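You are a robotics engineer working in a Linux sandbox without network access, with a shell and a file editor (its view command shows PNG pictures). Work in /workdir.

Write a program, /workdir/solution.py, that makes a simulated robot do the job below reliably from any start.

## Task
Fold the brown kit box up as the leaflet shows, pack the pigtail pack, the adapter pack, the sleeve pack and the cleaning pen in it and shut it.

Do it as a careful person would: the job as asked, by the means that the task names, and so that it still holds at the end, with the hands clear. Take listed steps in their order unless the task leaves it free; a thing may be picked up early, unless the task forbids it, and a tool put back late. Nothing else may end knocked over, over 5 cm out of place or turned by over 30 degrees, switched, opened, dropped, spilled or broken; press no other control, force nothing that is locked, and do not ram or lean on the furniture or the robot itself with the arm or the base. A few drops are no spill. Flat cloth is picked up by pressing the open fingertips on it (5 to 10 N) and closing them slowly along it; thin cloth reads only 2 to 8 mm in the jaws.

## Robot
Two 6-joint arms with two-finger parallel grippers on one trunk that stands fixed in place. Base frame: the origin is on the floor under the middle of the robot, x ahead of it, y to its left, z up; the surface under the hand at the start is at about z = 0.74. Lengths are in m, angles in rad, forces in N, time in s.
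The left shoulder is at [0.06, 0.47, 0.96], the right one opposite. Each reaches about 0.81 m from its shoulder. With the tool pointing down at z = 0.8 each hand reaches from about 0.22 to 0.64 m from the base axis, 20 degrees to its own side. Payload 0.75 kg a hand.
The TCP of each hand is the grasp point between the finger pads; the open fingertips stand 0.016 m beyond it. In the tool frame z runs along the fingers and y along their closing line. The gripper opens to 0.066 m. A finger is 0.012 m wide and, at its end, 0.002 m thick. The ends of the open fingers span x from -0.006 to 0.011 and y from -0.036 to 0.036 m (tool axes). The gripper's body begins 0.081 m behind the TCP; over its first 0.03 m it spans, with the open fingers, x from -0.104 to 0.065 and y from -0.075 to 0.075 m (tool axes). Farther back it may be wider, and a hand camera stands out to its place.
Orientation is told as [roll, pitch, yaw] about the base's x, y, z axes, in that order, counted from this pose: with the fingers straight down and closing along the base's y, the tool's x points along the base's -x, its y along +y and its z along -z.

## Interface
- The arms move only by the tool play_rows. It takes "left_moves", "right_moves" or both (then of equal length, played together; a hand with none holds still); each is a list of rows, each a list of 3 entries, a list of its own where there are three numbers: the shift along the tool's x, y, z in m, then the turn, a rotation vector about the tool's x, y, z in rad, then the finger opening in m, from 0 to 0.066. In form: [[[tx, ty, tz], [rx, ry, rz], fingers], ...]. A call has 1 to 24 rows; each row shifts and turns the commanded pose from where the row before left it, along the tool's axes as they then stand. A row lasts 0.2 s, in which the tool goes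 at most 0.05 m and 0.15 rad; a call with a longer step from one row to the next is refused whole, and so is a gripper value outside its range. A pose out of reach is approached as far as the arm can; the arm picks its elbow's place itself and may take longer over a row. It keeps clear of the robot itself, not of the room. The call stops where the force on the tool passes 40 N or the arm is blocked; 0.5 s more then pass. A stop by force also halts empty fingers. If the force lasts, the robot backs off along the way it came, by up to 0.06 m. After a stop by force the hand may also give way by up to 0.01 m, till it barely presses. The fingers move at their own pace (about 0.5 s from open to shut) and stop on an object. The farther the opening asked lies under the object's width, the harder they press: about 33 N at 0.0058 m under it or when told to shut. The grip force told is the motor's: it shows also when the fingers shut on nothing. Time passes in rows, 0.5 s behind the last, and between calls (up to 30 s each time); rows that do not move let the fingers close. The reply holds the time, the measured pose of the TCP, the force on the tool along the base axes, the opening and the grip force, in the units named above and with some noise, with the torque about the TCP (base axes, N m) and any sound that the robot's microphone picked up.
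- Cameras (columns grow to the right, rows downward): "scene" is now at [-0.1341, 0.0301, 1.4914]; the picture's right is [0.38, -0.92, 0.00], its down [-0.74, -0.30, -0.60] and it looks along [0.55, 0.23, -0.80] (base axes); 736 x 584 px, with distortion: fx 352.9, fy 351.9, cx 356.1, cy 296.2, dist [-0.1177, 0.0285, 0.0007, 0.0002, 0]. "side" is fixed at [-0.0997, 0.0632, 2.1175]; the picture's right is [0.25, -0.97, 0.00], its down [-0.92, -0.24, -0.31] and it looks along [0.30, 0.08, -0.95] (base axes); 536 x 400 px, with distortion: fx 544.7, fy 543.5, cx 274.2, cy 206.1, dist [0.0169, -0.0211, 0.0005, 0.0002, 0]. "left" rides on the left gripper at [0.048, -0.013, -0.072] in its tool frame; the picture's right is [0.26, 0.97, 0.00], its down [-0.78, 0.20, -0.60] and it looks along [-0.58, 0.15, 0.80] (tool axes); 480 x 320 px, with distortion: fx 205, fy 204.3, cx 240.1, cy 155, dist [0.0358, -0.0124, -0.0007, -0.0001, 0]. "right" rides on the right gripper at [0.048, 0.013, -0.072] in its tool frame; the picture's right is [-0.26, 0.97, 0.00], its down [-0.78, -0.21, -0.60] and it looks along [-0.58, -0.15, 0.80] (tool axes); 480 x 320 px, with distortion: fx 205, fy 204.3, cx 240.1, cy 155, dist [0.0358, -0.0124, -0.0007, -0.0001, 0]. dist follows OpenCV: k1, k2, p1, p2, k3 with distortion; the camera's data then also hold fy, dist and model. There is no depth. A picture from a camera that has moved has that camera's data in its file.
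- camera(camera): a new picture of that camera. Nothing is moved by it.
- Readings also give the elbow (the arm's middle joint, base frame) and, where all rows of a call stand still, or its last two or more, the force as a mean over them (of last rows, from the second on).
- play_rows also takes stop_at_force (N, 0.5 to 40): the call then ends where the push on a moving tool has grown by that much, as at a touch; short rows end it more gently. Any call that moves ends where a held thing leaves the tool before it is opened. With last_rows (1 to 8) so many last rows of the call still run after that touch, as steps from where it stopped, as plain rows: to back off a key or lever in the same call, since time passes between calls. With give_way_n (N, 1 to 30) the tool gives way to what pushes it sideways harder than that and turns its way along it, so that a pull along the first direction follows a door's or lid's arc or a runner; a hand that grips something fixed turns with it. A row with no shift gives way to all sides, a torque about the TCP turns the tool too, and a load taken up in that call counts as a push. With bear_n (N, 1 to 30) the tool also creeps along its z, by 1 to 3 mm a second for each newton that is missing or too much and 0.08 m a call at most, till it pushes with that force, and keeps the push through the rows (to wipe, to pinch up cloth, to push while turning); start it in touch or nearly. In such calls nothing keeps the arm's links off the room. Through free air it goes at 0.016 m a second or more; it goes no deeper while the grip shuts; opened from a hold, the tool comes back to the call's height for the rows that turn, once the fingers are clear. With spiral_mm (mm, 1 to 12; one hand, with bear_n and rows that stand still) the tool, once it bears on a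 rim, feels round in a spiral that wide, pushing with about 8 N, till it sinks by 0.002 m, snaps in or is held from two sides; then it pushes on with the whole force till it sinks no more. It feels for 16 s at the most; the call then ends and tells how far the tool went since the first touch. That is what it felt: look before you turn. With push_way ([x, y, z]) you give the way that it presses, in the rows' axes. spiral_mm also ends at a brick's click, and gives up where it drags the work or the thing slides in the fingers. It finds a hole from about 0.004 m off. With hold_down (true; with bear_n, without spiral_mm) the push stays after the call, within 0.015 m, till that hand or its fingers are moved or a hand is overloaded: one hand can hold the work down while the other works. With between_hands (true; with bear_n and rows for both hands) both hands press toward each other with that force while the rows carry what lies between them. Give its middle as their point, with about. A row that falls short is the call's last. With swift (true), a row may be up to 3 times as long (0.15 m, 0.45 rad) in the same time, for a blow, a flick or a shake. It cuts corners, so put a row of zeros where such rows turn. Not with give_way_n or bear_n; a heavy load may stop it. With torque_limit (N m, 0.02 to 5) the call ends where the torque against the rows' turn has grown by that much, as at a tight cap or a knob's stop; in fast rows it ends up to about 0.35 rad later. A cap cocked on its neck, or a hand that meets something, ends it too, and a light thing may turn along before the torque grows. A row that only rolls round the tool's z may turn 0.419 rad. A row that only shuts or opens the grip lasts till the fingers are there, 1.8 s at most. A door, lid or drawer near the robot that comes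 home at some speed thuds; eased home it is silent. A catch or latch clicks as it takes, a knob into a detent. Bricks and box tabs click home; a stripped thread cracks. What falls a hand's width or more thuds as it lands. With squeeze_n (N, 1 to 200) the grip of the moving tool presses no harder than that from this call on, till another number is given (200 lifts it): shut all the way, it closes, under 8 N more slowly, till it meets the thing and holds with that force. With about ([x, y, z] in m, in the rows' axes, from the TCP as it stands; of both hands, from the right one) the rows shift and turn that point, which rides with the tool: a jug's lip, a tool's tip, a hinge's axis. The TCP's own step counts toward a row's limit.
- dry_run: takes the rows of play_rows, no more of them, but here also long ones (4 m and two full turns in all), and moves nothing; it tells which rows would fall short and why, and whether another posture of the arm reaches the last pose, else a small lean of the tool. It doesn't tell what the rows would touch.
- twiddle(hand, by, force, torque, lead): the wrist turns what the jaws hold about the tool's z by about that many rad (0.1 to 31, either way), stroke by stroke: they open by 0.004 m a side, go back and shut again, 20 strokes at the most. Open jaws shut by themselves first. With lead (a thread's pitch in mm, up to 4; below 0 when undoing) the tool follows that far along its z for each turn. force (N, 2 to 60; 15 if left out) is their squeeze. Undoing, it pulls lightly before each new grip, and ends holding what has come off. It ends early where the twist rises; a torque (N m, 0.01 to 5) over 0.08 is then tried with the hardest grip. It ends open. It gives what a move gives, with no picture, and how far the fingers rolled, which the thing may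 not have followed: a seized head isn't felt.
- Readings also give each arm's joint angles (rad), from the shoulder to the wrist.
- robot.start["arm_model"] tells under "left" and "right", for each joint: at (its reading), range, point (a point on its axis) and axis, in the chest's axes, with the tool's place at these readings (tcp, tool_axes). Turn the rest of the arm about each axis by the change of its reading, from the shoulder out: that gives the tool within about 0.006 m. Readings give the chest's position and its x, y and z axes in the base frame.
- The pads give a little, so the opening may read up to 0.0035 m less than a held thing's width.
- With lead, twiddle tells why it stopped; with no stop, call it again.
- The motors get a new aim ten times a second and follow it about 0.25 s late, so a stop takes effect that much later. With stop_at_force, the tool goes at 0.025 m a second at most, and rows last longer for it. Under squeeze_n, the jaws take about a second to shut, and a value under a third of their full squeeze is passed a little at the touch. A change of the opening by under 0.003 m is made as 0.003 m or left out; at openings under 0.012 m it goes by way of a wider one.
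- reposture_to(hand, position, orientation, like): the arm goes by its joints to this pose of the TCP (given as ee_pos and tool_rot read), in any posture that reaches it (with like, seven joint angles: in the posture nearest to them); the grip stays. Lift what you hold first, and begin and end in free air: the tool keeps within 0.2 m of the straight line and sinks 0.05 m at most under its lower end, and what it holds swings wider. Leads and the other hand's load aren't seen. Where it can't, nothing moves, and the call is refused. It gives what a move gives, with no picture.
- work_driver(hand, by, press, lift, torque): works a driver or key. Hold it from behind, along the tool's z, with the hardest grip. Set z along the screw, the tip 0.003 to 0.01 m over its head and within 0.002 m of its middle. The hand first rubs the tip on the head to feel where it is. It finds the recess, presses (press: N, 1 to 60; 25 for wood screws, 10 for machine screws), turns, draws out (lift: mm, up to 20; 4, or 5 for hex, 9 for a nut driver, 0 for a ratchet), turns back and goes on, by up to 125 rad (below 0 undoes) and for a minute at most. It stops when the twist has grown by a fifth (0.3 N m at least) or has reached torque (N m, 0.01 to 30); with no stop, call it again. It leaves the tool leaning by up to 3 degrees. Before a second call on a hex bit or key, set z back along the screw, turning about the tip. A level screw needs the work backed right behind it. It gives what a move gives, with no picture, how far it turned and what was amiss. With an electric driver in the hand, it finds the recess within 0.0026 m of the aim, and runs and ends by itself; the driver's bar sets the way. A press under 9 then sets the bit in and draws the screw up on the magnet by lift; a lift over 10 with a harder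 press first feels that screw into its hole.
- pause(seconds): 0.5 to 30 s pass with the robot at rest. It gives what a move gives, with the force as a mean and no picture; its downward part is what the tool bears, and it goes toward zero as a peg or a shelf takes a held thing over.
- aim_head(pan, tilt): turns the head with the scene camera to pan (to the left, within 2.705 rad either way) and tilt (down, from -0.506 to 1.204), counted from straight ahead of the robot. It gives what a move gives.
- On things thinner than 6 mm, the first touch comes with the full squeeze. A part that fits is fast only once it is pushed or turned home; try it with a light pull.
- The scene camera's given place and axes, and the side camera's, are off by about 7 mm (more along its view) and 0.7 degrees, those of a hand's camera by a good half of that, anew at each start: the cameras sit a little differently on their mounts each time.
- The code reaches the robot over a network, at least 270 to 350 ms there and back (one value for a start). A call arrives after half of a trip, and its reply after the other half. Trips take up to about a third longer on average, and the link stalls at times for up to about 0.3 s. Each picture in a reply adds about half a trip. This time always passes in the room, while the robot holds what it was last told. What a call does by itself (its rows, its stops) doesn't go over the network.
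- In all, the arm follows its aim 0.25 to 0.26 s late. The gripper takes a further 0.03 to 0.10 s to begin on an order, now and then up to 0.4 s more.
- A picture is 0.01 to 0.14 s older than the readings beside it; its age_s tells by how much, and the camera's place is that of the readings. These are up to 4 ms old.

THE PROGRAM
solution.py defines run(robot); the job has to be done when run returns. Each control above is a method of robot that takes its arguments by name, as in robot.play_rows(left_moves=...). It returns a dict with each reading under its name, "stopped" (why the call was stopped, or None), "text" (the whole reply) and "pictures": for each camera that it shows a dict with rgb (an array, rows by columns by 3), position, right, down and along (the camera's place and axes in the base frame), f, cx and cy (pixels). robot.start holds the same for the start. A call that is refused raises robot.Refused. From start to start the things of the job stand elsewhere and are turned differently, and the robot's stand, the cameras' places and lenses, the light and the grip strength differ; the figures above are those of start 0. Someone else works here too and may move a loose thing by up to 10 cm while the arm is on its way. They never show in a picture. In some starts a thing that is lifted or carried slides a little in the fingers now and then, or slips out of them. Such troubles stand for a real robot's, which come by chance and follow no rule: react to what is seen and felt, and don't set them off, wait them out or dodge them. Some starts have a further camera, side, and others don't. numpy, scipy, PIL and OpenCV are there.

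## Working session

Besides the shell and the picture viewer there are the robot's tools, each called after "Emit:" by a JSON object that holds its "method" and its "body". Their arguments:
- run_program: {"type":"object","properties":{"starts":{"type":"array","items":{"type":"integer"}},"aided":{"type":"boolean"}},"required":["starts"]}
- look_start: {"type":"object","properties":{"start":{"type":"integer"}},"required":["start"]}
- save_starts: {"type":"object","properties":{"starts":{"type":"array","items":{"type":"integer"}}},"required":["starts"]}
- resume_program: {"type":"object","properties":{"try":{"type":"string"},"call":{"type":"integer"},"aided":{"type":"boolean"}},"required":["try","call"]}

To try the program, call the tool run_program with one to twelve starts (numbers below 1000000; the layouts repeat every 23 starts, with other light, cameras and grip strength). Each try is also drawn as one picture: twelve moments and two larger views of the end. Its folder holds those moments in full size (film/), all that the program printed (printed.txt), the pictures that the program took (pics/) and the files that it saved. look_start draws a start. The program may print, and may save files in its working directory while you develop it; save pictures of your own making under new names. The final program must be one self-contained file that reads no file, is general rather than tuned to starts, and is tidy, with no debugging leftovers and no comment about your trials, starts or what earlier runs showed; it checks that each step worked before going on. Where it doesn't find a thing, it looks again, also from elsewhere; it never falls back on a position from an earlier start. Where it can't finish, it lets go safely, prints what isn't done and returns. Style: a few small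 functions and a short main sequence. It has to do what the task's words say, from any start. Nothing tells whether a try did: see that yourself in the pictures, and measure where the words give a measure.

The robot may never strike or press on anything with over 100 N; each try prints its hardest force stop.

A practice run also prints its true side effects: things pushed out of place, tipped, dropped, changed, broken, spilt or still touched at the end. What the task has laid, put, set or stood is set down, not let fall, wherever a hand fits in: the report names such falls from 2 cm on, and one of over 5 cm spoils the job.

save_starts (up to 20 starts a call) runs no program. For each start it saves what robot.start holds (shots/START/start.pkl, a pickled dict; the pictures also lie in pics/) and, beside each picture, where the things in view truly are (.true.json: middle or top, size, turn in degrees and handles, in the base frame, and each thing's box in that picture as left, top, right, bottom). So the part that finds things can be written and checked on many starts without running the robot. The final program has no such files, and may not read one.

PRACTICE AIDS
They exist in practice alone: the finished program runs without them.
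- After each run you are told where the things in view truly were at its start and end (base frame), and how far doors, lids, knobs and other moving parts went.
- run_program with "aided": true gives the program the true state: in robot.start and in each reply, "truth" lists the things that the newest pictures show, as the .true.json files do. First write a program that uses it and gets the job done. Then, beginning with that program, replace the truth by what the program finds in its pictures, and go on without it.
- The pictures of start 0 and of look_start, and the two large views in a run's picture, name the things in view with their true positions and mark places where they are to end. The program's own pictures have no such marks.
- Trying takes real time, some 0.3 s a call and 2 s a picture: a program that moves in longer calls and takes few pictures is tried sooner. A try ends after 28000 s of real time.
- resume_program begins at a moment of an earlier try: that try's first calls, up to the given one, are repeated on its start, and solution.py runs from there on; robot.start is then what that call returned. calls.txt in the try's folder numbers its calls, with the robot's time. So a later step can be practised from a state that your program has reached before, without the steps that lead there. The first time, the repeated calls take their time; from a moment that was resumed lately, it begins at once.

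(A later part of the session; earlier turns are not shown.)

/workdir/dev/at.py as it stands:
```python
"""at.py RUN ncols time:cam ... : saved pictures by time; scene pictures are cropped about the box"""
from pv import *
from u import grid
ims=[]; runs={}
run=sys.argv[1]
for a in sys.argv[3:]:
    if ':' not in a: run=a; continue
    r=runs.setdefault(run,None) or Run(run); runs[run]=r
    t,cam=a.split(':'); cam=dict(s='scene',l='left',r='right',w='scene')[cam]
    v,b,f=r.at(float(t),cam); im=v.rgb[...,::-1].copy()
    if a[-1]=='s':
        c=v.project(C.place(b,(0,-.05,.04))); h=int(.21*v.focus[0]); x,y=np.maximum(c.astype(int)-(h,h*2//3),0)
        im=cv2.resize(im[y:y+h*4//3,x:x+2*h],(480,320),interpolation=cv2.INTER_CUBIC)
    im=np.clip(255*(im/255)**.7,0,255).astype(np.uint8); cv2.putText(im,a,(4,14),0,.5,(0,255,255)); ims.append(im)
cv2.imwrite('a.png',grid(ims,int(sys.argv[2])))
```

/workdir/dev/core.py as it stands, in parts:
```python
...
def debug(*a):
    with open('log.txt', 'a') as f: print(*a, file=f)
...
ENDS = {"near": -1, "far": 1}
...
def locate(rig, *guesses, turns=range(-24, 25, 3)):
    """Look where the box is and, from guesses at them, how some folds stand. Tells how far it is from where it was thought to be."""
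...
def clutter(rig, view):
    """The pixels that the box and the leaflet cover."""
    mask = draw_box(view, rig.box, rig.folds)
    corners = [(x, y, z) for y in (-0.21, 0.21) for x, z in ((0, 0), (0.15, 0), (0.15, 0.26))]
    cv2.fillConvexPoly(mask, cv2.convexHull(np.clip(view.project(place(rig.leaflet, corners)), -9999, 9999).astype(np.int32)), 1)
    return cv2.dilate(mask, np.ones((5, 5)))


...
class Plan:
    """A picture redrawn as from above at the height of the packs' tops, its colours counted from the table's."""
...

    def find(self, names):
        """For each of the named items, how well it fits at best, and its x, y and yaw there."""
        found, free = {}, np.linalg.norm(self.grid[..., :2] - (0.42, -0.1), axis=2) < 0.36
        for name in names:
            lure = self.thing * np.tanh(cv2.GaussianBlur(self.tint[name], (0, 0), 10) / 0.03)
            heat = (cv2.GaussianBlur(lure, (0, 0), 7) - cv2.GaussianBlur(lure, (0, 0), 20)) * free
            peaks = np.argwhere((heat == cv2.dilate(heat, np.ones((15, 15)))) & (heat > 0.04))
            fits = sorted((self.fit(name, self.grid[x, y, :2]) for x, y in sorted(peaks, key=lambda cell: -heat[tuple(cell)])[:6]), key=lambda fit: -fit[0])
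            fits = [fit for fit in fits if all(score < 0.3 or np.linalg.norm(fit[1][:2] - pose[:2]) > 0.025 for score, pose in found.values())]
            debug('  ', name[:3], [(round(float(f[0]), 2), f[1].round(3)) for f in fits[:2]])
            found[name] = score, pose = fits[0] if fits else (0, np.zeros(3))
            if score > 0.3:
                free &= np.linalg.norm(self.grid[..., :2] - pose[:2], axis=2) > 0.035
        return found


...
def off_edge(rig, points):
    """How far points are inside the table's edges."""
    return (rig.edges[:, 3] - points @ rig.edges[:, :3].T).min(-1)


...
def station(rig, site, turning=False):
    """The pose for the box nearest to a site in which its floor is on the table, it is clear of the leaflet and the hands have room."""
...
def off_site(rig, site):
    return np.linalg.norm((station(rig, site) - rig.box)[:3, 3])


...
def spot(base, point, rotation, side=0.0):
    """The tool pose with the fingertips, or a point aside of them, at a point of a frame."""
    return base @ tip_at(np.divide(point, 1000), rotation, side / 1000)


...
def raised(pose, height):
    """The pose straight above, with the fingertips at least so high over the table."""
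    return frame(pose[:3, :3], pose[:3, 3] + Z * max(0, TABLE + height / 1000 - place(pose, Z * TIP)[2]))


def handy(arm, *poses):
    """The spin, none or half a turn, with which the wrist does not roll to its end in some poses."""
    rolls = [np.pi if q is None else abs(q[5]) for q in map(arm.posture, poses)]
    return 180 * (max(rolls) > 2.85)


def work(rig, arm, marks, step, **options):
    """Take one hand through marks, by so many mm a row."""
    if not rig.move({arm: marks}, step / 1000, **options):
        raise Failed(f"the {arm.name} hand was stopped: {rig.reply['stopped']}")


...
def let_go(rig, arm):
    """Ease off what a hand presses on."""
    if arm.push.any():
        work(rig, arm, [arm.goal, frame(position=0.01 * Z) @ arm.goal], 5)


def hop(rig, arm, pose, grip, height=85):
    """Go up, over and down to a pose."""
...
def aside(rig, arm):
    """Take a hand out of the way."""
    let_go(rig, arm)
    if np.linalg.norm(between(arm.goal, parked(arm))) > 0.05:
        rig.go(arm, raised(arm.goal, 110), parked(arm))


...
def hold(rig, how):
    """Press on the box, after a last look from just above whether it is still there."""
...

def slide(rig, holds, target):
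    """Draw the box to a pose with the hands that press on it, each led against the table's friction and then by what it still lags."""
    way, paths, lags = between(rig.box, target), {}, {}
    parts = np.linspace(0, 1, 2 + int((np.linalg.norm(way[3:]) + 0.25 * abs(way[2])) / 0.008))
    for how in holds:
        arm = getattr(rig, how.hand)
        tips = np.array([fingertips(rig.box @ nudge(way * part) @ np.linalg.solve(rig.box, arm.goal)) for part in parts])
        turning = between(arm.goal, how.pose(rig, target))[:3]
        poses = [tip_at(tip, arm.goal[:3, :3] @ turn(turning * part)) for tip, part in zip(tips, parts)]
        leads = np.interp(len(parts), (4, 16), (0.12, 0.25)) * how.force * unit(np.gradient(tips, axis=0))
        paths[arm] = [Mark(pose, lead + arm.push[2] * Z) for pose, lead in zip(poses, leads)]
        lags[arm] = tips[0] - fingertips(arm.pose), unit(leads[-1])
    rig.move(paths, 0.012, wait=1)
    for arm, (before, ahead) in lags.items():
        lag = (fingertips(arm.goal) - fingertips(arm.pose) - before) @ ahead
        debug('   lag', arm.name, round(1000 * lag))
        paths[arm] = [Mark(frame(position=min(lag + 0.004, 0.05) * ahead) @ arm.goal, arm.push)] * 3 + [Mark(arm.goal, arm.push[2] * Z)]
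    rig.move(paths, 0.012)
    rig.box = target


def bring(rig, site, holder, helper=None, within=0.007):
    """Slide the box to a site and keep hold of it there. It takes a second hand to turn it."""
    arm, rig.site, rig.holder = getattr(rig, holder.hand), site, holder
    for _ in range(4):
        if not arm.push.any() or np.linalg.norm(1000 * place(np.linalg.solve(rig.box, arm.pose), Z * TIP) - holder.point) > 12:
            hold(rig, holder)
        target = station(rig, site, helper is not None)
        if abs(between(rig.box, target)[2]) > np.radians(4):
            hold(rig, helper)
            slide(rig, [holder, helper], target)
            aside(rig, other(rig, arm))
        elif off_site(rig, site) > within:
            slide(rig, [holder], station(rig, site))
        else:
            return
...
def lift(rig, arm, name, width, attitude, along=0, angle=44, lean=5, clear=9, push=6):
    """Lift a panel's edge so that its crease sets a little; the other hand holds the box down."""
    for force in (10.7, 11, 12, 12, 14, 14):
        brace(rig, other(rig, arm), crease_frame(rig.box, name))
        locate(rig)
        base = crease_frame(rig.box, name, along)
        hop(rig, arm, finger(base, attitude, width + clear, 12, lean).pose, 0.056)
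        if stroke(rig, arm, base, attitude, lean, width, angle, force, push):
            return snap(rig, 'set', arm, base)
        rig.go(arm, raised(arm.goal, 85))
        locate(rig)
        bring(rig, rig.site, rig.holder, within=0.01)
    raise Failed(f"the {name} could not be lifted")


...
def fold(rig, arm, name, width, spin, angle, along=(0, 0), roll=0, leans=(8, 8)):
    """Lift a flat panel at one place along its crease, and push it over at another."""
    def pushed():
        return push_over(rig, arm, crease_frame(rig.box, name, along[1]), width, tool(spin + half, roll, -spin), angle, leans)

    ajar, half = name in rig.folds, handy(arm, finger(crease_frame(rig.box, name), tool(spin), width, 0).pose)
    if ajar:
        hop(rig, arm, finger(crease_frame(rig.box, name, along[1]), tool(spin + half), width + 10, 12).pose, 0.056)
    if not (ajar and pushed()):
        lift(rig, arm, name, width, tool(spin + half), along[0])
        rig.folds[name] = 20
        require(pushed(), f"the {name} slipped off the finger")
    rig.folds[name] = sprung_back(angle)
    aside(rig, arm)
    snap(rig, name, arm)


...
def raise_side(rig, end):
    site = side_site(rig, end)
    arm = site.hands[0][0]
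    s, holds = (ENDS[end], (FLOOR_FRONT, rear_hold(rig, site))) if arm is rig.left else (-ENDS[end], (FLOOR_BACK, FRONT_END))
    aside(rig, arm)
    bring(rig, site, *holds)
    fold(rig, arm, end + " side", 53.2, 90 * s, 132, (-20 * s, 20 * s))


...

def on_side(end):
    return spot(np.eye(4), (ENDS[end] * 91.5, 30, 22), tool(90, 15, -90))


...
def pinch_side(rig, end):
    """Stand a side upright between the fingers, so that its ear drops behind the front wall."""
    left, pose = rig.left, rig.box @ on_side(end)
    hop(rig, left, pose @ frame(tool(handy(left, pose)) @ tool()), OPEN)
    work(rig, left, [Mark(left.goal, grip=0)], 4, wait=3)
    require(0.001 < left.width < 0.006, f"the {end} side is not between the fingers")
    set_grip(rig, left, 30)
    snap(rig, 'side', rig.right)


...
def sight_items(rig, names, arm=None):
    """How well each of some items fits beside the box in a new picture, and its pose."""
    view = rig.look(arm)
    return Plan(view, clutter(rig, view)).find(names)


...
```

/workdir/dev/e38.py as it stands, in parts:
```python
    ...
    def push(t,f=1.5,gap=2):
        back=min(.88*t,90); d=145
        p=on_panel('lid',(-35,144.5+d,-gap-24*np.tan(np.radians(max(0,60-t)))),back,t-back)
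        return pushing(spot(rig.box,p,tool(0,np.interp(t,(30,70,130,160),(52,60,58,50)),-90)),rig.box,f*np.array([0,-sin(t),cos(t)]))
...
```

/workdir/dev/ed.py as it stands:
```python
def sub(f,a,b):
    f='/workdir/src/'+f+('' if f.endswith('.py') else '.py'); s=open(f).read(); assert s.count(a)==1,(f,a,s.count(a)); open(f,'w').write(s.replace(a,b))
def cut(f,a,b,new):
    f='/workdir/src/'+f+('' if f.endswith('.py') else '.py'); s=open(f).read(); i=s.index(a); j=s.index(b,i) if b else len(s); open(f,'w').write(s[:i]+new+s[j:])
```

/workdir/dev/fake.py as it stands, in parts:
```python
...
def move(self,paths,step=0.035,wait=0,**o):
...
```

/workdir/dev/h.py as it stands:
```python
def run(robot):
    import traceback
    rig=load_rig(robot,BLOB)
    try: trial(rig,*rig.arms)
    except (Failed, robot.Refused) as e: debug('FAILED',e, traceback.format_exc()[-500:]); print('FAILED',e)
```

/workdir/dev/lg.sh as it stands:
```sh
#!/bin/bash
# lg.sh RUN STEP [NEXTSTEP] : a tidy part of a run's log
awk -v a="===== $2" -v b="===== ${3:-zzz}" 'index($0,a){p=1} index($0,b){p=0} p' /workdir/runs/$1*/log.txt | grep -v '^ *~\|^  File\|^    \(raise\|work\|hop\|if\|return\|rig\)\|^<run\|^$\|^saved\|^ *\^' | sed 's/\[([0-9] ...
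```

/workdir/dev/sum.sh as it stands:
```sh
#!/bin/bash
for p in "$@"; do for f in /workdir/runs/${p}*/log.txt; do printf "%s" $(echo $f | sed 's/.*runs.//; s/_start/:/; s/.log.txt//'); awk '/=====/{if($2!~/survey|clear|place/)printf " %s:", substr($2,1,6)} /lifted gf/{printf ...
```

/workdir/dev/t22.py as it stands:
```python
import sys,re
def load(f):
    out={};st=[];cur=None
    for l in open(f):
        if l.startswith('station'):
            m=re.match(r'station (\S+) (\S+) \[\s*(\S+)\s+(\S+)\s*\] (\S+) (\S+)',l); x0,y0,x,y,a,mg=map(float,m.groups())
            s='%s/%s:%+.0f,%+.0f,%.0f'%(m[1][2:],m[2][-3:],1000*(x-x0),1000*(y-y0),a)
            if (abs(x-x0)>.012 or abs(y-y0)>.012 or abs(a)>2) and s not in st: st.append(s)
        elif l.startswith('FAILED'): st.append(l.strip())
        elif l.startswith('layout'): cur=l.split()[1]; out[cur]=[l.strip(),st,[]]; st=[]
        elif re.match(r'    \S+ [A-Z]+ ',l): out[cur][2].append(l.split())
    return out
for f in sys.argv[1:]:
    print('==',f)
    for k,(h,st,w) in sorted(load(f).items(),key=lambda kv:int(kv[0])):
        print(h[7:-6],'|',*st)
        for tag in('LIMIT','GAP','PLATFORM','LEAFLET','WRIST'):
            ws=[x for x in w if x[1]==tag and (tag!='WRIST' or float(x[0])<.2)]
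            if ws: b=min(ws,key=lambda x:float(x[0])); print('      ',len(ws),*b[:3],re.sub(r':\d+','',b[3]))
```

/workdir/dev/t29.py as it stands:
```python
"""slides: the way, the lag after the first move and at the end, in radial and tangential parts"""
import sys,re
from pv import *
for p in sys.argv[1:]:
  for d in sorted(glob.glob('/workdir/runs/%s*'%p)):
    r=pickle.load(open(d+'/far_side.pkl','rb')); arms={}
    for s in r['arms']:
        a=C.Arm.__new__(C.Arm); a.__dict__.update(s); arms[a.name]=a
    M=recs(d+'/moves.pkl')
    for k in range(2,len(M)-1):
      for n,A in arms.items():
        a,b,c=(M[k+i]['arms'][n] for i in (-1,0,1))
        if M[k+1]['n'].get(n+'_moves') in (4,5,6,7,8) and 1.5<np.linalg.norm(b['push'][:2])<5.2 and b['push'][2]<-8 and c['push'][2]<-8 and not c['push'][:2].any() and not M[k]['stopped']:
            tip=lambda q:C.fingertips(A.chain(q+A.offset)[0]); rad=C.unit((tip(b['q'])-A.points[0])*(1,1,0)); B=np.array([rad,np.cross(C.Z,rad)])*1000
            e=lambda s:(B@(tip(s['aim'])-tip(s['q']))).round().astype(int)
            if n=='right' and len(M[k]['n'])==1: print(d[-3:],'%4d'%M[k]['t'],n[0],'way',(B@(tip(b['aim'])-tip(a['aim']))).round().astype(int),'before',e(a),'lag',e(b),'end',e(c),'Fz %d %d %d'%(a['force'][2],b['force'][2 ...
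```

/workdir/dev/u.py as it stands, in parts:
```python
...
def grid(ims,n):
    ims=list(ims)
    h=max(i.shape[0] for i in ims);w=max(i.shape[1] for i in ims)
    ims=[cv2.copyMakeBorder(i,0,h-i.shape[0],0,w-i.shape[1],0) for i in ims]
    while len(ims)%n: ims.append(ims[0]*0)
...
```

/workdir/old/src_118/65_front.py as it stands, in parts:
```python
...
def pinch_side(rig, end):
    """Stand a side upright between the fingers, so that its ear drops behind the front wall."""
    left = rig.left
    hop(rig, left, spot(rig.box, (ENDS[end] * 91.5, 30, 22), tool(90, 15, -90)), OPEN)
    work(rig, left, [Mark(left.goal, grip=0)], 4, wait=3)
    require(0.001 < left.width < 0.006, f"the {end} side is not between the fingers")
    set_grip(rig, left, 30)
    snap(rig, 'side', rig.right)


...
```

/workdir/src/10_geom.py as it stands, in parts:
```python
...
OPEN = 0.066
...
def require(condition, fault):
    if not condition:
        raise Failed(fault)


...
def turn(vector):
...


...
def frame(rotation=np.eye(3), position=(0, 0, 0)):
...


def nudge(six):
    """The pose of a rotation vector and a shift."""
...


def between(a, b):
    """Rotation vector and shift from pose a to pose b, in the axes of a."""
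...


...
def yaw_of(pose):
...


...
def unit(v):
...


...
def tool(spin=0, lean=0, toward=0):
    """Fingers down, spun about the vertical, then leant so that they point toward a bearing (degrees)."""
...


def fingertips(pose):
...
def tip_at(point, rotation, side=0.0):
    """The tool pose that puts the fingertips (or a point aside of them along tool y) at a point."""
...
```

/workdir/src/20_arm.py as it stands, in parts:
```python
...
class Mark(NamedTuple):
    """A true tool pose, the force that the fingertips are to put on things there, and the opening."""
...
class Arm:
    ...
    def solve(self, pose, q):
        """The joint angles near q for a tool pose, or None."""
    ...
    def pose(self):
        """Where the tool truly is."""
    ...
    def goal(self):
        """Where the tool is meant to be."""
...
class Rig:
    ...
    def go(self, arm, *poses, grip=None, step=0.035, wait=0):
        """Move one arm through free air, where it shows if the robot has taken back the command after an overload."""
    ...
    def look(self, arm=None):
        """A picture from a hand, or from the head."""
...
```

```bash
cd /workdir/dev; python3 at.py 122_start211 1 1290:w; cat pv.py; grep -h -A5 '^\[\]\|^\[(.ada\|^\[(.pig\|^\[(.cle\|^\[(.sle' ../runs/12[12]_*/log.txt | grep '^   \(cle\|ada\|pig\|sle\)' | cut -c1-60 | awk '{print $1,$2}' | tr '\n' ' '
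```

```text
"""saved scene pictures of a run, with the state that the program had then"""
import sys,glob,json,pickle,os,numpy as np,cv2
sys.path.insert(0,'/workdir/dev')
import core as C
C.debug=lambda *a:None
def recs(f):
    out=[]; f=open(f,'rb')
    try:
        while 1: out.append(pickle.load(f))
    except EOFError: return out
class Run:
    def __init__(s,run):
        s.d=glob.glob('/workdir/runs/%s*'%run)[0]
        times=[float(l.split()[1]) for l in open(s.d+'/calls.txt') if 'camera' in l]
        pics=[p for p in sorted(glob.glob(s.d+'/pics/*.png'),key=lambda p:int(os.path.basename(p).split('_')[0])) if '/000_' not in p]
        s.pics=list(zip(times[-len(pics):],pics)); s.moves=recs(s.d+'/moves.pkl')
        f=[f for f in glob.glob(s.d+'/*.pkl') if not f.endswith(('moves.pkl','looks.pkl','survey.pkl'))][0]
        s.rest=pickle.load(open(f,'rb'))['rest']
    def at(s,t,cam='scene'):
        t,p=[(a,p) for a,p in s.pics if a>=t-.5 and cam in p][0]
        pic=json.load(open(p[:-4]+'.json')); pic['rgb']=cv2.imread(p)[...,::-1].copy()
        m=[m for m in s.moves if m['t']<=t][-1]
        return C.View(pic,C.camera_pose(pic)@s.rest['head_error']),m['box'],dict(m['rest']['folds'])
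def overlay(view,box,folds,k=3):
    im=cv2.resize(view.rgb[...,::-1],None,fx=k,fy=k,interpolation=cv2.INTER_CUBIC); P=C.panel_poses(box,folds); al=[]
    for n,(c,_) in C.SLABS.items():
        p=(view.project(C.place(P[n],c[:len(c)//2]))+.5)*k; al.append(p); cv2.polylines(im,[p.astype(np.int32)],True,(255,255,0),1,cv2.LINE_AA)
    for n,m in C.match_outline(view,box,folds,2).items():
        for r in m: cv2.circle(im,tuple(((r[3:5]+.5)*k).astype(int)),2,(0,0,255),-1)
    al=np.vstack(al); x0,y0=np.maximum(al.min(0).astype(int)-50,0); x1,y1=al.max(0).astype(int)+50
    return im[y0:y1,x0:x1]
cle [] ada [] pig [] sle [] cle [] ada [] pig [] sle [(0.01, cle [] ada [] pig [] sle [(0.02, cle [] ada [] pig [] sle [] cle [] ada [] pig [] sle [(0.0, cle [] ada [] pig [] sle [] cle [] ada [] pig [] sle [(0.05, cle [] ada [] pig [] sle [(0.07, cle [] ada [] pig [] sle [] cle [] ada [] pig [] sle [(0.0, cle [] ada [] pig [] sle [] cle [] ada [] pig [] sle [] cle [] ada [] pig [] sle [] cle [] ada [] pig [] sle [] cle [] ada [] pig [(0.32, sle [(0.21, 
```

View /workdir/dev/a.png

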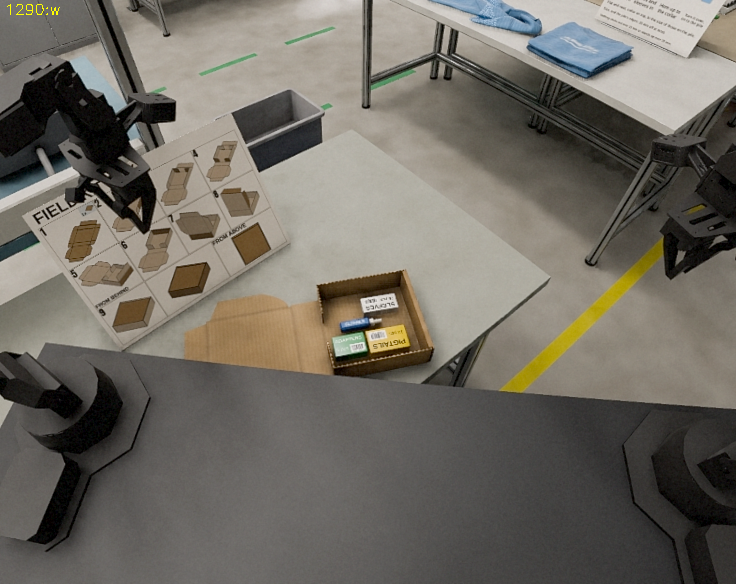

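```bash
cd /workdir; dev/sum.sh 122; W=110 dev/lg.sh 122_start167 far_side fold_ears | grep -v '^station'; W=110 dev/lg.sh 122_start163 far_side near_side | grep -v '^station'
```

```text
122:162 far_si:-+ near_s:-+ fold_e: crease:SS-SS-S-+S++ lock_f:+ pack:S fold_f:--+ far_wi:-+ near_w:-+ lift_l: shut:
122:163 far_si:-+ near_s:SF-S+ fold_e:FSFFF
122:164 far_si:-+ near_s:-+ fold_e: crease:S-S+ lock_f:+ pack: fold_f:+ far_wi:-+ near_w:+ lift_l: shut:
122:166 far_si:-+ near_s:-FF--+ fold_e: crease:S-S+ lock_f:+FFFF
122:167 far_si:-+ near_s:-S-+ fold_e: crease:-+ lock_f:+FFFF
122:168 far_si:-+ near_s:-S-+ fold_e: crease:S+ lock_f:+FFFF
122:169 far_si:-+ near_s:-S-+ fold_e: crease:SS-+ lock_f:+ pack: fold_f:-+ far_wi:-+ near_w:S-F-+ lift_l: shut:
122:170 far_si:-+ near_s:-+ fold_e: crease:-+ lock_f:+ pack: fold_f:+ far_wi:-+ near_w:S-O-+ lift_l: shut:
122:171 far_si:-+ near_s:--+ fold_e:SSF crease:S+ lock_f:+FFFF
122:172 far_si:-+ near_s:SF+ fold_e: crease:S+ lock_f:+ pack: fold_f:-+ far_wi:+ near_w:+ lift_l: shut:
122:174 far_si:-+ near_s:-S--S+ fold_e: crease:S+ lock_f:+FFFF
122:211SF far_si:-+ near_s:-S-+ fold_e:FF crease:+ lock_f:+ pack:SFFFF
===== far_side
located [0.342 0.197] 3.2 {}  
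   pressed right 20 12.0 [ 2.7  4.8 22.8]
located [0.341 0.195] 3.0 {}  
 206 seated gf 9.8 shift -0.9  [52  0  1] [-6  1  7] F [20 -2  5] w58.7 
 209 lifted gf 0.0  [ 16 -12  34] [-39  -9  40] F [ 8 -8 -4] w55.8 
located [0.342 0.195] 5.5 {}  
located [0.342 0.195] 5.5 {}  
 225 seated gf 5.8 shift -4.8  [48  0  1] [-10   0   7] F [18 -2  9] w57.4 
 228 lifted gf 2.6  [28  2 36] [-28   3  41] F [13 -5 -4] w56.5 
 230 set  [62  2  9] [ 6  2 14] F [-6  5  2] w55.8 
 237 upright gf 2.3  [-18  -2  42] [-74  -1  49] F [10 -7 -3] w56.3 
 239 folded gf 0.2  [-29  -2  37] [-84  -2  44] F [ 8 -5  1] w56.0 
 246 far side  [-80 151 321] [-48 197 321] F [ 4 -4  2] w55.8 
===== near_side
located [0.339 0.194] 5.5 {}  
   pressed left 14 9.0 [ 3.5 -1.1  9.9]
   lag right 8
   lag left 0
located [0.399 0.198] 1.3 {}  
located [0.384 0.2  ] 0.4 {}  
 284 seated gf 0.0 shift -10.0  [-32 -10  12] [23 -6  6] F [ 2 -2  0] w55.6 
 287 lifted gf 0.1  [-43  -6  46] [12 -4 39] F [ 2 -1 -6] w55.6 
located [0.383 0.201] 0.4 {}  
   STOP 294.8 stopped in row 8 (right hand): the force on the tool passed its limit at 40 N
   lag right 13
located [0.4 0.2] 1.1 {}  
located [0.395 0.198] 0.8 {}  
 312 seated gf 6.9 shift -3.4  [-8 -5  6] [49 -5  1] F [15 -3  0] w57.8 
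 314 lifted gf 0.1  [-35  -4  45] [21 -2 39] F [ 0  0 -6] w55.6 
located [0.401 0.196] -1.7 {}  
located [0.401 0.197] -1.7 {}  
 330 seated gf 10.1 shift -0.6  [-6 -1  6] [52 -1  1] F [19 -5  6] w58.7 
 333 lifted gf 2.9  [-21  -5  39] [36 -5 35] F [ 8 -4 -7] w56.7 
 336 set  [11  1 16] [66  1 11] F [ 1 -1  3] w55.6 
 343 upright gf 2.1  [-70   2  49] [-14   2  41] F [ 8 -5  3] w56.2 
 344 folded gf 0.5  [-81   3  43] [-26   3  35] F [ 7 -3  6] w56.0 
 351 near side  [-161  134  322] [-134  183  322] F [-1  0 -4] w55.6 
===== far_side
located [0.348 0.189] 1.0 {}  
   pressed right 20 12.0 [ 4.8  8.3 23.7]
located [0.35  0.185] 0.9 {}  
 180 seated gf 8.5 shift -2.0  [51  4  0] [-7  4  6] F [17  0  5] w58.5 
 183 lifted gf 0.1  [ 16 -12  33] [-39 -10  39] F [ 9 -7 -5] w55.7 
located [0.35  0.186] 3.9 {}  
   lag right 8
located [0.346 0.192] 3.8 {}  
located [0.367 0.182] 5.4 {}  
 203 seated gf 7.0 shift -5.9  [47  1  0] [-11   1   6] F [14  2  8] w58.0 
 206 lifted gf 2.3  [25  4 32] [-31   4  39] F [14 -4 -5] w56.6 
 208 set  [62 -1 12] [ 7  0 16] F [ 1 -1  4] w55.7 
 215 upright gf 2.1  [-17  -1  42] [-73  -1  49] F [ 9 -5 -2] w56.6 
 217 folded gf 1.8  [-26  -1  37] [-82  -1  44] F [10 -4  0] w56.3 
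 224 far side  [-105  167  318] [-72 212 318] F [ 4 -3  3] w55.7 
```

```bash
cd /workdir/dev; python3 t29.py 122_start16 122_start17 | head -90
```

```text
162  156 r way [-4 12] before [4 4] lag [ 4 11] end [3 3] Fz 5 7 24 
162  227 r way [ 26 -47] before [5 3] lag [  5 -22] end [9 1] Fz 25 26 11 
162  231 r way [  7 -10] before [9 1] lag [ 9 -6] end [ 6 -3] Fz 11 26 10 
162  257 r way [  2 -15] before [ 13 -17] lag [  8 -27] end [  7 -23] Fz 21 31 15 
162  307 r way [-29  26] before [2 1] lag [4 5] end [6 2] Fz 18 7 22 
162  311 r way [-4 12] before [6 1] lag [6 8] end [5 2] Fz 22 7 24 
162 1133 r way [ 16 -27] before [1 1] lag [  6 -19] end [ 7 -5] Fz 24 29 13 
162 1138 r way [ 7 -8] before [ 7 -5] lag [  8 -10] end [ 4 -8] Fz 13 31 14 
162 1209 r way [-6  9] before [-1  1] lag [0 6] end [7 3] Fz 20 8 2 
163  189 r way [6 8] before [5 3] lag [ 9 10] end [7 4] Fz 25 27 10 
163  279 r way [  3 -19] before [ 6 -1] lag [  9 -19] end [ 12 -10] Fz 23 26 11 
163  283 r way [  9 -10] before [12 -9] lag [ 10 -14] end [ 10 -12] Fz 11 30 11 
163  313 r way [0 0] before [ 14 -32] lag [ 10 -27] end [ 10 -27] Fz 0 29 14 
163  368 r way [-34  44] before [3 1] lag [7 0] end [ 7 -1] Fz 16 6 11 
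163  394 r way [-9  9] before [ 3 -1] lag [4 2] end [ 6 -1] Fz 11 4 25 
163  549 r way [ 1 -9] before [ 2 -1] lag [ 3 -9] end [ 5 -7] Fz 14 22 4 
163  553 r way [ 4 -7] before [ 5 -7] lag [  6 -11] end [ 3 -7] Fz 4 22 5 
163  672 r way [ 12 -14] before [ 6 -1] lag [ 5 -9] end [ 4 -5] Fz 10 23 5 
163  676 r way [ 1 -8] before [ 5 -5] lag [  5 -12] end [ 6 -9] Fz 5 22 5 
163  793 r way [-13  26] before [ 2 -1] lag [4 5] end [ 5 -3] Fz 17 6 24 
164  122 r way [6 8] before [2 3] lag [3 9] end [2 5] Fz 19 24 6 
164  195 r way [ 28 -42] before [3 3] lag [  6 -19] end [7 1] Fz 23 27 12 
164  288 r way [-25  25] before [1 1] lag [4 7] end [5 4] Fz 17 7 23 
164  925 r way [ 14 -12] before [1 0] lag [ 6 -9] end [ 5 -4] Fz 23 31 14 
164  930 r way [ 6 -5] before [ 5 -4] lag [ 7 -7] end [ 6 -5] Fz 14 32 13 
166  108 r way [-1  8] before [4 3] lag [5 8] end [ 5 -2] Fz 5 6 14 
166  180 r way [ 28 -47] before [4 7] lag [  5 -18] end [7 4] Fz 24 24 10 
166  185 r way [  7 -10] before [7 5] lag [ 5 -3] end [6 0] Fz 10 25 11 
166  304 r way [-13  12] before [ 1 -1] lag [9 8] end [8 4] Fz 24 14 29 
166  394 r way [-33  36] before [1 1] lag [4 4] end [5 1] Fz 19 7 25 
166  473 r way [-5 23] before [ 6 11] lag [ 4 12] end [4 7] Fz 10 9 17 
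167  297 r way [0 0] before [  7 -32] lag [  7 -32] end [ 10 -22] Fz 0 22 10 
167  367 r way [-30  41] before [5 0] lag [ 8 -1] end [ 9 -2] Fz 15 5 10 
167  406 r way [-9  9] before [ 3 -1] lag [7 1] end [6 0] Fz 15 6 21 
168  199 r way [ 31 -47] before [3 2] lag [  4 -19] end [5 0] Fz 23 26 10 
168  247 r way [0 0] before [  7 -28] lag [  6 -28] end [  8 -20] Fz 2 22 11 
168  315 r way [-31  42] before [ 3 -1] lag [6 3] end [ 5 -1] Fz 18 8 23 
168  359 r way [-5  7] before [5 1] lag [5 4] end [5 0] Fz 20 6 23 
169  199 r way [ 29 -45] before [4 2] lag [  7 -21] end [8 1] Fz 23 25 10 
169  250 r way [0 0] before [  8 -35] lag [  7 -33] end [  8 -23] Fz 1 24 9 
169  319 r way [-31  41] before [4 0] lag [ 6 -2] end [ 6 -3] Fz 17 6 9 
169  956 r way [0 0] before [ 15 -29] lag [  8 -24] end [ 6 -5] Fz 0 25 8 
169 1017 r way [-12   2] before [ 4 -5] lag [10 -6] end [10 -6] Fz 24 14 14 
169 1021 r way [ 9 -2] before [10 -6] lag [ 9 -7] end [ 8 -6] Fz 14 30 12 
169 1094 r way [-10  16] before [ 0 -1] lag [1 3] end [ 4 -2] Fz 23 7 18 
170  117 r way [ 9 15] before [1 2] lag [ 3 13] end [1 3] Fz 21 22 5 
170  156 r way [ 0 11] before [3 0] lag [ 5 10] end [6 8] Fz 23 22 23 
170  194 r way [ 26 -40] before [ 1 14] lag [  6 -15] end [8 5] Fz 24 27 13 
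170  199 r way [  8 -14] before [8 5] lag [ 8 -6] end [8 0] Fz 13 28 10 
170  291 r way [-29  27] before [2 2] lag [4 5] end [5 2] Fz 19 7 25 
170  315 r way [-7  8] before [2 2] lag [3 5] end [4 2] Fz 9 8 25 
170  983 r way [0 0] before [ 10 -15] lag [  8 -14] end [ 9 -6] Fz 0 25 9 
170  988 r way [ 9 -9] before [ 9 -6] lag [  9 -12] end [ 7 -8] Fz 9 27 9 
170 1014 r way [  0 -14] before [ 13 -27] lag [  9 -37] end [  9 -69] Fz 19 32 -5 
170 1032 r way [ -3 -12] before [3 7] lag [7 0] end [7 2] Fz 23 12 31 
171  227 r way [ 25 -44] before [4 4] lag [  6 -19] end [8 3] Fz 22 24 11 
171  275 r way [  2 -23] before [ 15 -23] lag [  8 -38] end [  9 -26] Fz 19 30 14 
171  491 r way [-4  7] before [ 4 -3] lag [5 1] end [ 5 -2] Fz 9 7 24 
172  163 r way [ 2 11] before [5 0] lag [ 8 11] end [9 7] Fz 25 25 13 
172  204 r way [0 0] before [29 -3] lag [11 -1] end [11  6] Fz 0 26 13 
172  307 r way [-26  26] before [ 4 -2] lag [6 2] end [ 6 -1] Fz 16 7 21 
172  892 r way [ 13 -17] before [ 1 -3] lag [  6 -16] end [ 4 -7] Fz 23 30 14 
172  896 r way [ 7 -8] before [ 5 -7] lag [  4 -12] end [  5 -10] Fz 14 30 13 
174  177 r way [ 46 -77] before [1 8] lag [5 4] end [6 9] Fz 19 18 3 
174  193 r way [ 18 -27] before [5 3] lag [  7 -12] end [5 1] Fz 16 23 5 
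174  283 r way [ 27 -48] before [6 3] lag [  8 -22] end [9 3] Fz 23 25 11 
174  333 r way [0 0] before [ 12 -45] lag [  8 -37] end [ 10 -27] Fz 0 24 10 
174  367 r way [-9  6] before [ 6 -2] lag [13 -2] end [13 -1] Fz 19 12 17 
174  392 r way [0 0] before [ 17 -33] lag [ 12 -28] end [ 13 -24] Fz 0 28 11 
```

```bash
cd /workdir/dev; cat ed.py; python3 - <<'E'
from ed import *
cut('59_moves','def slide(rig',None,'''def slide(rig, holds, target):
    """Draw the box to a pose with the hands that press on it. The soft arms lag, and catch up as they ease off."""
    way, paths = between(rig.box, target), {}
    parts = np.linspace(0, 1, 2 + int((np.linalg.norm(way[3:]) + 0.25 * abs(way[2])) / 0.008))
    for how in holds:
        arm = getattr(rig, how.hand)
        tips = np.array([fingertips(rig.box @ nudge(way * part) @ np.linalg.solve(rig.box, arm.goal)) for part in parts])
        turning = between(arm.goal, how.pose(rig, target))[:3]
        poses = [tip_at(tip, arm.goal[:3, :3] @ turn(turning * part)) for tip, part in zip(tips, parts)]
        pushes = arm.push[2] * (Z - 0.2 * unit(np.gradient(tips, axis=0)))
        paths[arm] = [*map(Mark, poses, pushes), *(Mark(poses[-1], part * pushes[-1]) for part in np.linspace(1, 0.1, 10))]
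    rig.move(paths, 0.012)
    for arm in paths:
        debug('   lag', arm.name, (1000 * (fingertips(arm.goal) - fingertips(arm.pose))).round(), target[:2, 3], np.degrees(yaw_of(target)).round())
        let_go(rig, arm)
    rig.box = target


def bring(rig, site, holder, helper=None, within=0.007):
    """Slide the box to a site and hold it there. It takes a second hand to turn it."""
    rig.site, rig.holder = site, holder
    hold(rig, holder)
    for _ in range(4):
        target = station(rig, site, helper is not None)
        if abs(between(rig.box, target)[2]) > np.radians(4):
            hold(rig, helper)
            slide(rig, [holder, helper], target)
            aside(rig, getattr(rig, helper.hand))
        elif off_site(rig, site) > within:
            slide(rig, [holder], station(rig, site))
        else:
            return
        hold(rig, holder)
    require(off_site(rig, site) < 0.02, "the box could not be slid")
''')
sub('60_fold','''        rig.go(arm, raised(arm.goal, 85))
        locate(rig)
        bring(''','''        rig.go(arm, raised(arm.goal, 85))
        bring(''')
sub('60_fold','''        rig.folds[name] = 20
''','''        rig.folds[name] = 20
        locate(rig)
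''')
sub('60_fold','90 * s, 132,','90 * s, 140,')
sub('65_front','''def on_side(end):
    return spot(np.eye(4), (ENDS[end] * 91.5, 30, 22), tool(90, 15, -90))''','''def on_side(end, out=12):
    return spot(np.eye(4), (ENDS[end] * (91.5 + out), 30, 22), tool(90, 15, -90))''')
sub('65_front','''    left, pose = rig.left, rig.box @ on_side(end)
    hop(rig, left, pose @ frame(tool(handy(left, pose)) @ tool()), OPEN)
    work(rig, left, [Mark(left.goal, grip=0)], 4, wait=3)
''','''    left = rig.left
    turned = frame(tool(handy(left, rig.box @ on_side(end))) @ tool())
    hop(rig, left, rig.box @ on_side(end) @ turned, OPEN)
    work(rig, left, [Mark(rig.box @ on_side(end, 0) @ turned, grip=0)], 4, wait=3)
''')
sub('70_pack','''    """How well each of some items fits beside the box in a new picture, and its pose."""
    view = rig.look(arm)
    return Plan(view, clutter(rig, view)).find(names)''','''    """How well each of some items fits on the table beside the box in a new picture, and its pose."""
    view = rig.look(arm)
    plan = Plan(view, clutter(rig, view))
    return plan.find(names, off_edge(rig, plan.grid) > -0.03)''')
sub('55_items','''    def find(self, names):
        """For each of the named items, how well it fits at best, and its x, y and yaw there."""
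        found, free = {}, np.linalg.norm(self.grid[..., :2] - (0.42, -0.1), axis=2) < 0.36''','''    def find(self, names, area):
        """For each of the named items, how well it fits at best within an area of the grid, and its x, y and yaw there."""
        found, free = {}, area & (np.linalg.norm(self.grid[..., :2] - (0.42, -0.1), axis=2) < 0.36)''')
E
cd ..; cat src/10_geom.py | sed -n 1,101p; grep -n '\.find(' src/* dev/fake.py; cat mk.py
```

```text
def sub(f,a,b):
    f='/workdir/src/'+f+('' if f.endswith('.py') else '.py'); s=open(f).read(); assert s.count(a)==1,(f,a,s.count(a)); open(f,'w').write(s.replace(a,b))
def cut(f,a,b,new):
    f='/workdir/src/'+f+('' if f.endswith('.py') else '.py'); s=open(f).read(); i=s.index(a); j=s.index(b,i) if b else len(s); open(f,'w').write(s[:i]+new+s[j:])
import re
from contextlib import suppress
from functools import partial
from itertools import product
from typing import NamedTuple

import cv2
import numpy as np
from scipy.ndimage import map_coordinates
from scipy.optimize import least_squares
from scipy.spatial.transform import Rotation

TABLE = 0.74
CARD = 0.003
OPEN = 0.066
TIP = 0.017  # from the TCP to the fingertips
X, Y, Z = np.eye(3)


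class Failed(Exception):
    """A step that did not work."""


def require(condition, fault):
    if not condition:
        raise Failed(fault)


# ---------------------------------------------------------------- geometry

def turn(vector):
    return cv2.Rodrigues(np.asarray(vector, float))[0]


def turn_of(rotation):
    return Rotation.from_matrix(rotation).as_rotvec()


def frame(rotation=np.eye(3), position=(0, 0, 0)):
    pose = np.eye(4)
    pose[:3, :3], pose[:3, 3] = rotation, position
    return pose


def nudge(six):
    """The pose of a rotation vector and a shift."""
    return frame(turn(six[:3]), six[3:])


def between(a, b):
    """Rotation vector and shift from pose a to pose b, in the axes of a."""
    step = np.linalg.solve(a, b)
    return np.r_[turn_of(step[:3, :3]), step[:3, 3]]


def hinge(axis, point, angle):
    rotation = turn(np.asarray(axis) * angle)
    return frame(rotation, point - rotation @ point)


def on_table(x, y, yaw):
    return frame(turn(Z * yaw), (x, y, TABLE))


def yaw_of(pose):
    return np.arctan2(pose[1, 0], pose[0, 0])


def place(pose, points):
    return np.asarray(points) @ pose[:3, :3].T + pose[:3, 3]


def unit(v):
    return v / (np.linalg.norm(v, axis=-1, keepdims=True) + 1e-12)


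def cos(degrees):
    return np.cos(np.radians(degrees))


def sin(degrees):
    return np.sin(np.radians(degrees))


def heading(degrees):
    return np.array([cos(degrees), sin(degrees), 0])


def tool(spin=0, lean=0, toward=0):
    """Fingers down, spun about the vertical, then leant so that they point toward a bearing (degrees)."""
    leaning = turn(np.cross(heading(toward), Z) * np.radians(lean))
    return leaning @ turn(Z * np.radians(spin)) @ np.diag([-1.0, 1, -1])


def fingertips(pose):
    return place(pose, Z * TIP)


def tip_at(point, rotation, side=0.0):
    """The tool pose that puts the fingertips (or a point aside of them along tool y) at a point."""
    return frame(rotation, np.asarray(point) - rotation @ (0, side, TIP))
src/70_pack.py:12:    return plan.find(names, off_edge(rig, plan.grid) > -0.03)
#!/usr/bin/env python3
"""mk.py [first [final [run]]]: a development build of solution.py that runs these steps, from the run's saved state; mk.py final: the clean build;
mk.py dev/eN.py run step: an experiment from a saved state"""
import sys,glob,base64,zlib,pickle,re
a=sys.argv[1:]
def records(f):
    out=[]; f=open(f,'rb')
    try:
        while 1: out.append(pickle.load(f))
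    except EOFError: return out
def blob(runs,step): return '\nBLOB=%r\n'%','.join(one(*(r.split(':')+[step])[:2]) for r in runs.split(','))
def one(run,step):
    d=glob.glob('/workdir/runs/%s*'%run)[0]
    if step[0].isdigit():
        saved=[pickle.load(open(f,'rb')) for f in glob.glob(d+'/*.pkl') if not f.endswith(('moves.pkl','looks.pkl','survey.pkl'))]
        m=[m for m in records(d+'/moves.pkl') if m['t']<=float(step)+.05][-1]; t=m['t']
        saved=sorted((r for r in saved if r['rest']['reply']['time_s']<=t),key=lambda r:r['rest']['reply']['time_s'])
        r=saved[-1] if saved else pickle.loads(zlib.decompress(base64.b64decode(re.search(r"BLOB='(.*)'",open(d+'/solution.py').read()).group(1).split(',')[int(__import__('os').environ.get('K',0))])))
        r['rest'].update(m.get('rest') or dict(box=m['box'],folds=records(d+'/looks.pkl')[-1]['folds'])); r['rest']['reply']['time_s']=t
        for arm in r['arms']:
            s=m['arms'][arm['name']]; arm.update({k:v for k,v in s.items() if k!='pose'})
            if 'bend' not in s: arm['width']=arm['grip']=float(re.search(arm['name']+'_grip_width: (.*)',m['text']).group(1))
    else: r=pickle.load(open(f'{d}/{step}.pkl','rb'))
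    r['rest']['heard']=''; t=r['rest']['reply']['time_s']; r['rest']['reply']['pictures']={}
    print(d.split('/')[-1],[l.strip() for l in open(d+'/calls.txt') if ' %s s'%t in l][:2])
    return base64.b64encode(zlib.compress(pickle.dumps(r))).decode()
if a[:1]==['final']:
    s=''.join(open(f).read() for f in sorted(glob.glob('/workdir/src/[1-8]*.py')))
    s=re.sub(r'(?m)^( *)return snap\(.*\n',r'\1return\n',s)
    s=re.sub(r'(?m)^ *(snap|debug|keep|log|log_look|things|save_rig)\(.*\n','',s)
else:
    s=''.join(open(f).read() for f in sorted(glob.glob('/workdir/src/[0-8]*.py')))
    open('/workdir/dev/core.py','w').write(s)
    if a and a[0].endswith('.py'):
        s+=blob(a[1],a[2])+open('/workdir/dev/h.py').read()+open(a[0]).read()
    else:
        s+='\nFIRST,FINAL=%r,%r\n'%((a+['survey'])[0],a[1] if len(a)>1 else 'shut')+(blob(a[2],(a+[a[0]])[3]) if len(a)>2 else '')+open('/workdir/dev/go.py').read()
open('/workdir/solution.py','w').write(s); compile(s,'s','exec')
```

```bash
cd /workdir; ./mk.py; (python3 dev/fake.py 0 1 2 3 4 5 6 7 8 9 10 11 > /tmp/f1.txt 2>&1 & python3 dev/fake.py 12 13 14 15 16 17 18 19 20 21 22 > /tmp/f2.txt 2>&1; wait); python3 dev/t22.py /tmp/f1.txt | cut -c1-200; python3 dev/t22.py /tmp/f2.txt | cut -c1-200
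```

```text
== /tmp/f1.txt
0 about 871 s pigR sleR cleR adaR cleR pigR sleR  |
1 about 828 s cleR adaR sleR cleR pigR  |
       3 0.128 WRIST r press<hold<bring<place_blank
2 about 831 s sleR cleR sleR adaR pigR  |
3 about 807 s cleR sleR adaR pigR |
4 about 1081 s cleR sleR pigL adaR sleR cleR  | 345/195:+25,-220,10 399/195:-20,-150,30 375/.11:+55,+40,20
       1 0.001 LEAFLET l push_over<pushed<fold<fold_wing
5 about 808 s cleR pigR adaR sleR |
6 about 878 s adaR sleR draw-pig pigR cleR sleL adaR  |
7 about 821 s cleR sleR pigR cleR adaR  |
8 about 831 s adaR adaR cleR pigR sleR  |
9 about 825 s adaR draw-cle cleR pigR sleR  |
10 about 865 s cleR draw-ada draw-ada adaR pigR cleR sleR  |
11 about 799 s adaR cleR pigR sleR |
       3 0.158 WRIST r press<hold<bring<place_blank
== /tmp/f2.txt
12 about 870 s pigR pigR adaR cleR sleR  | 399/195:-20,-20,5 399/195:-30,-30,10
13 about 881 s draw-pig draw-pig pigR cleR pigR sleR adaR cleR  | 399/195:+5,-130,5
14 about 805 s pigR sleR adaR cleR |
15 about 871 s cleR sleR draw-pig pigR sleR adaR cleR  |
16 about 829 s draw-cle cleR pigR adaR sleR  | 399/195:-30,-30,30
17 about 833 s cleR adaR cleR sleR pigR  |
18 about 850 s adaR sleR sleR pigR cleR adaR  |
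19 about 809 s adaR cleR pigR sleR |
20 about 904 s adaR cleR sleR cleR adaR pigR  |
21 about 839 s pigR adaR cleR sleR |
22 about 889 s draw-pig pigR sleR adaR adaR pigR sleR cleR  |
```

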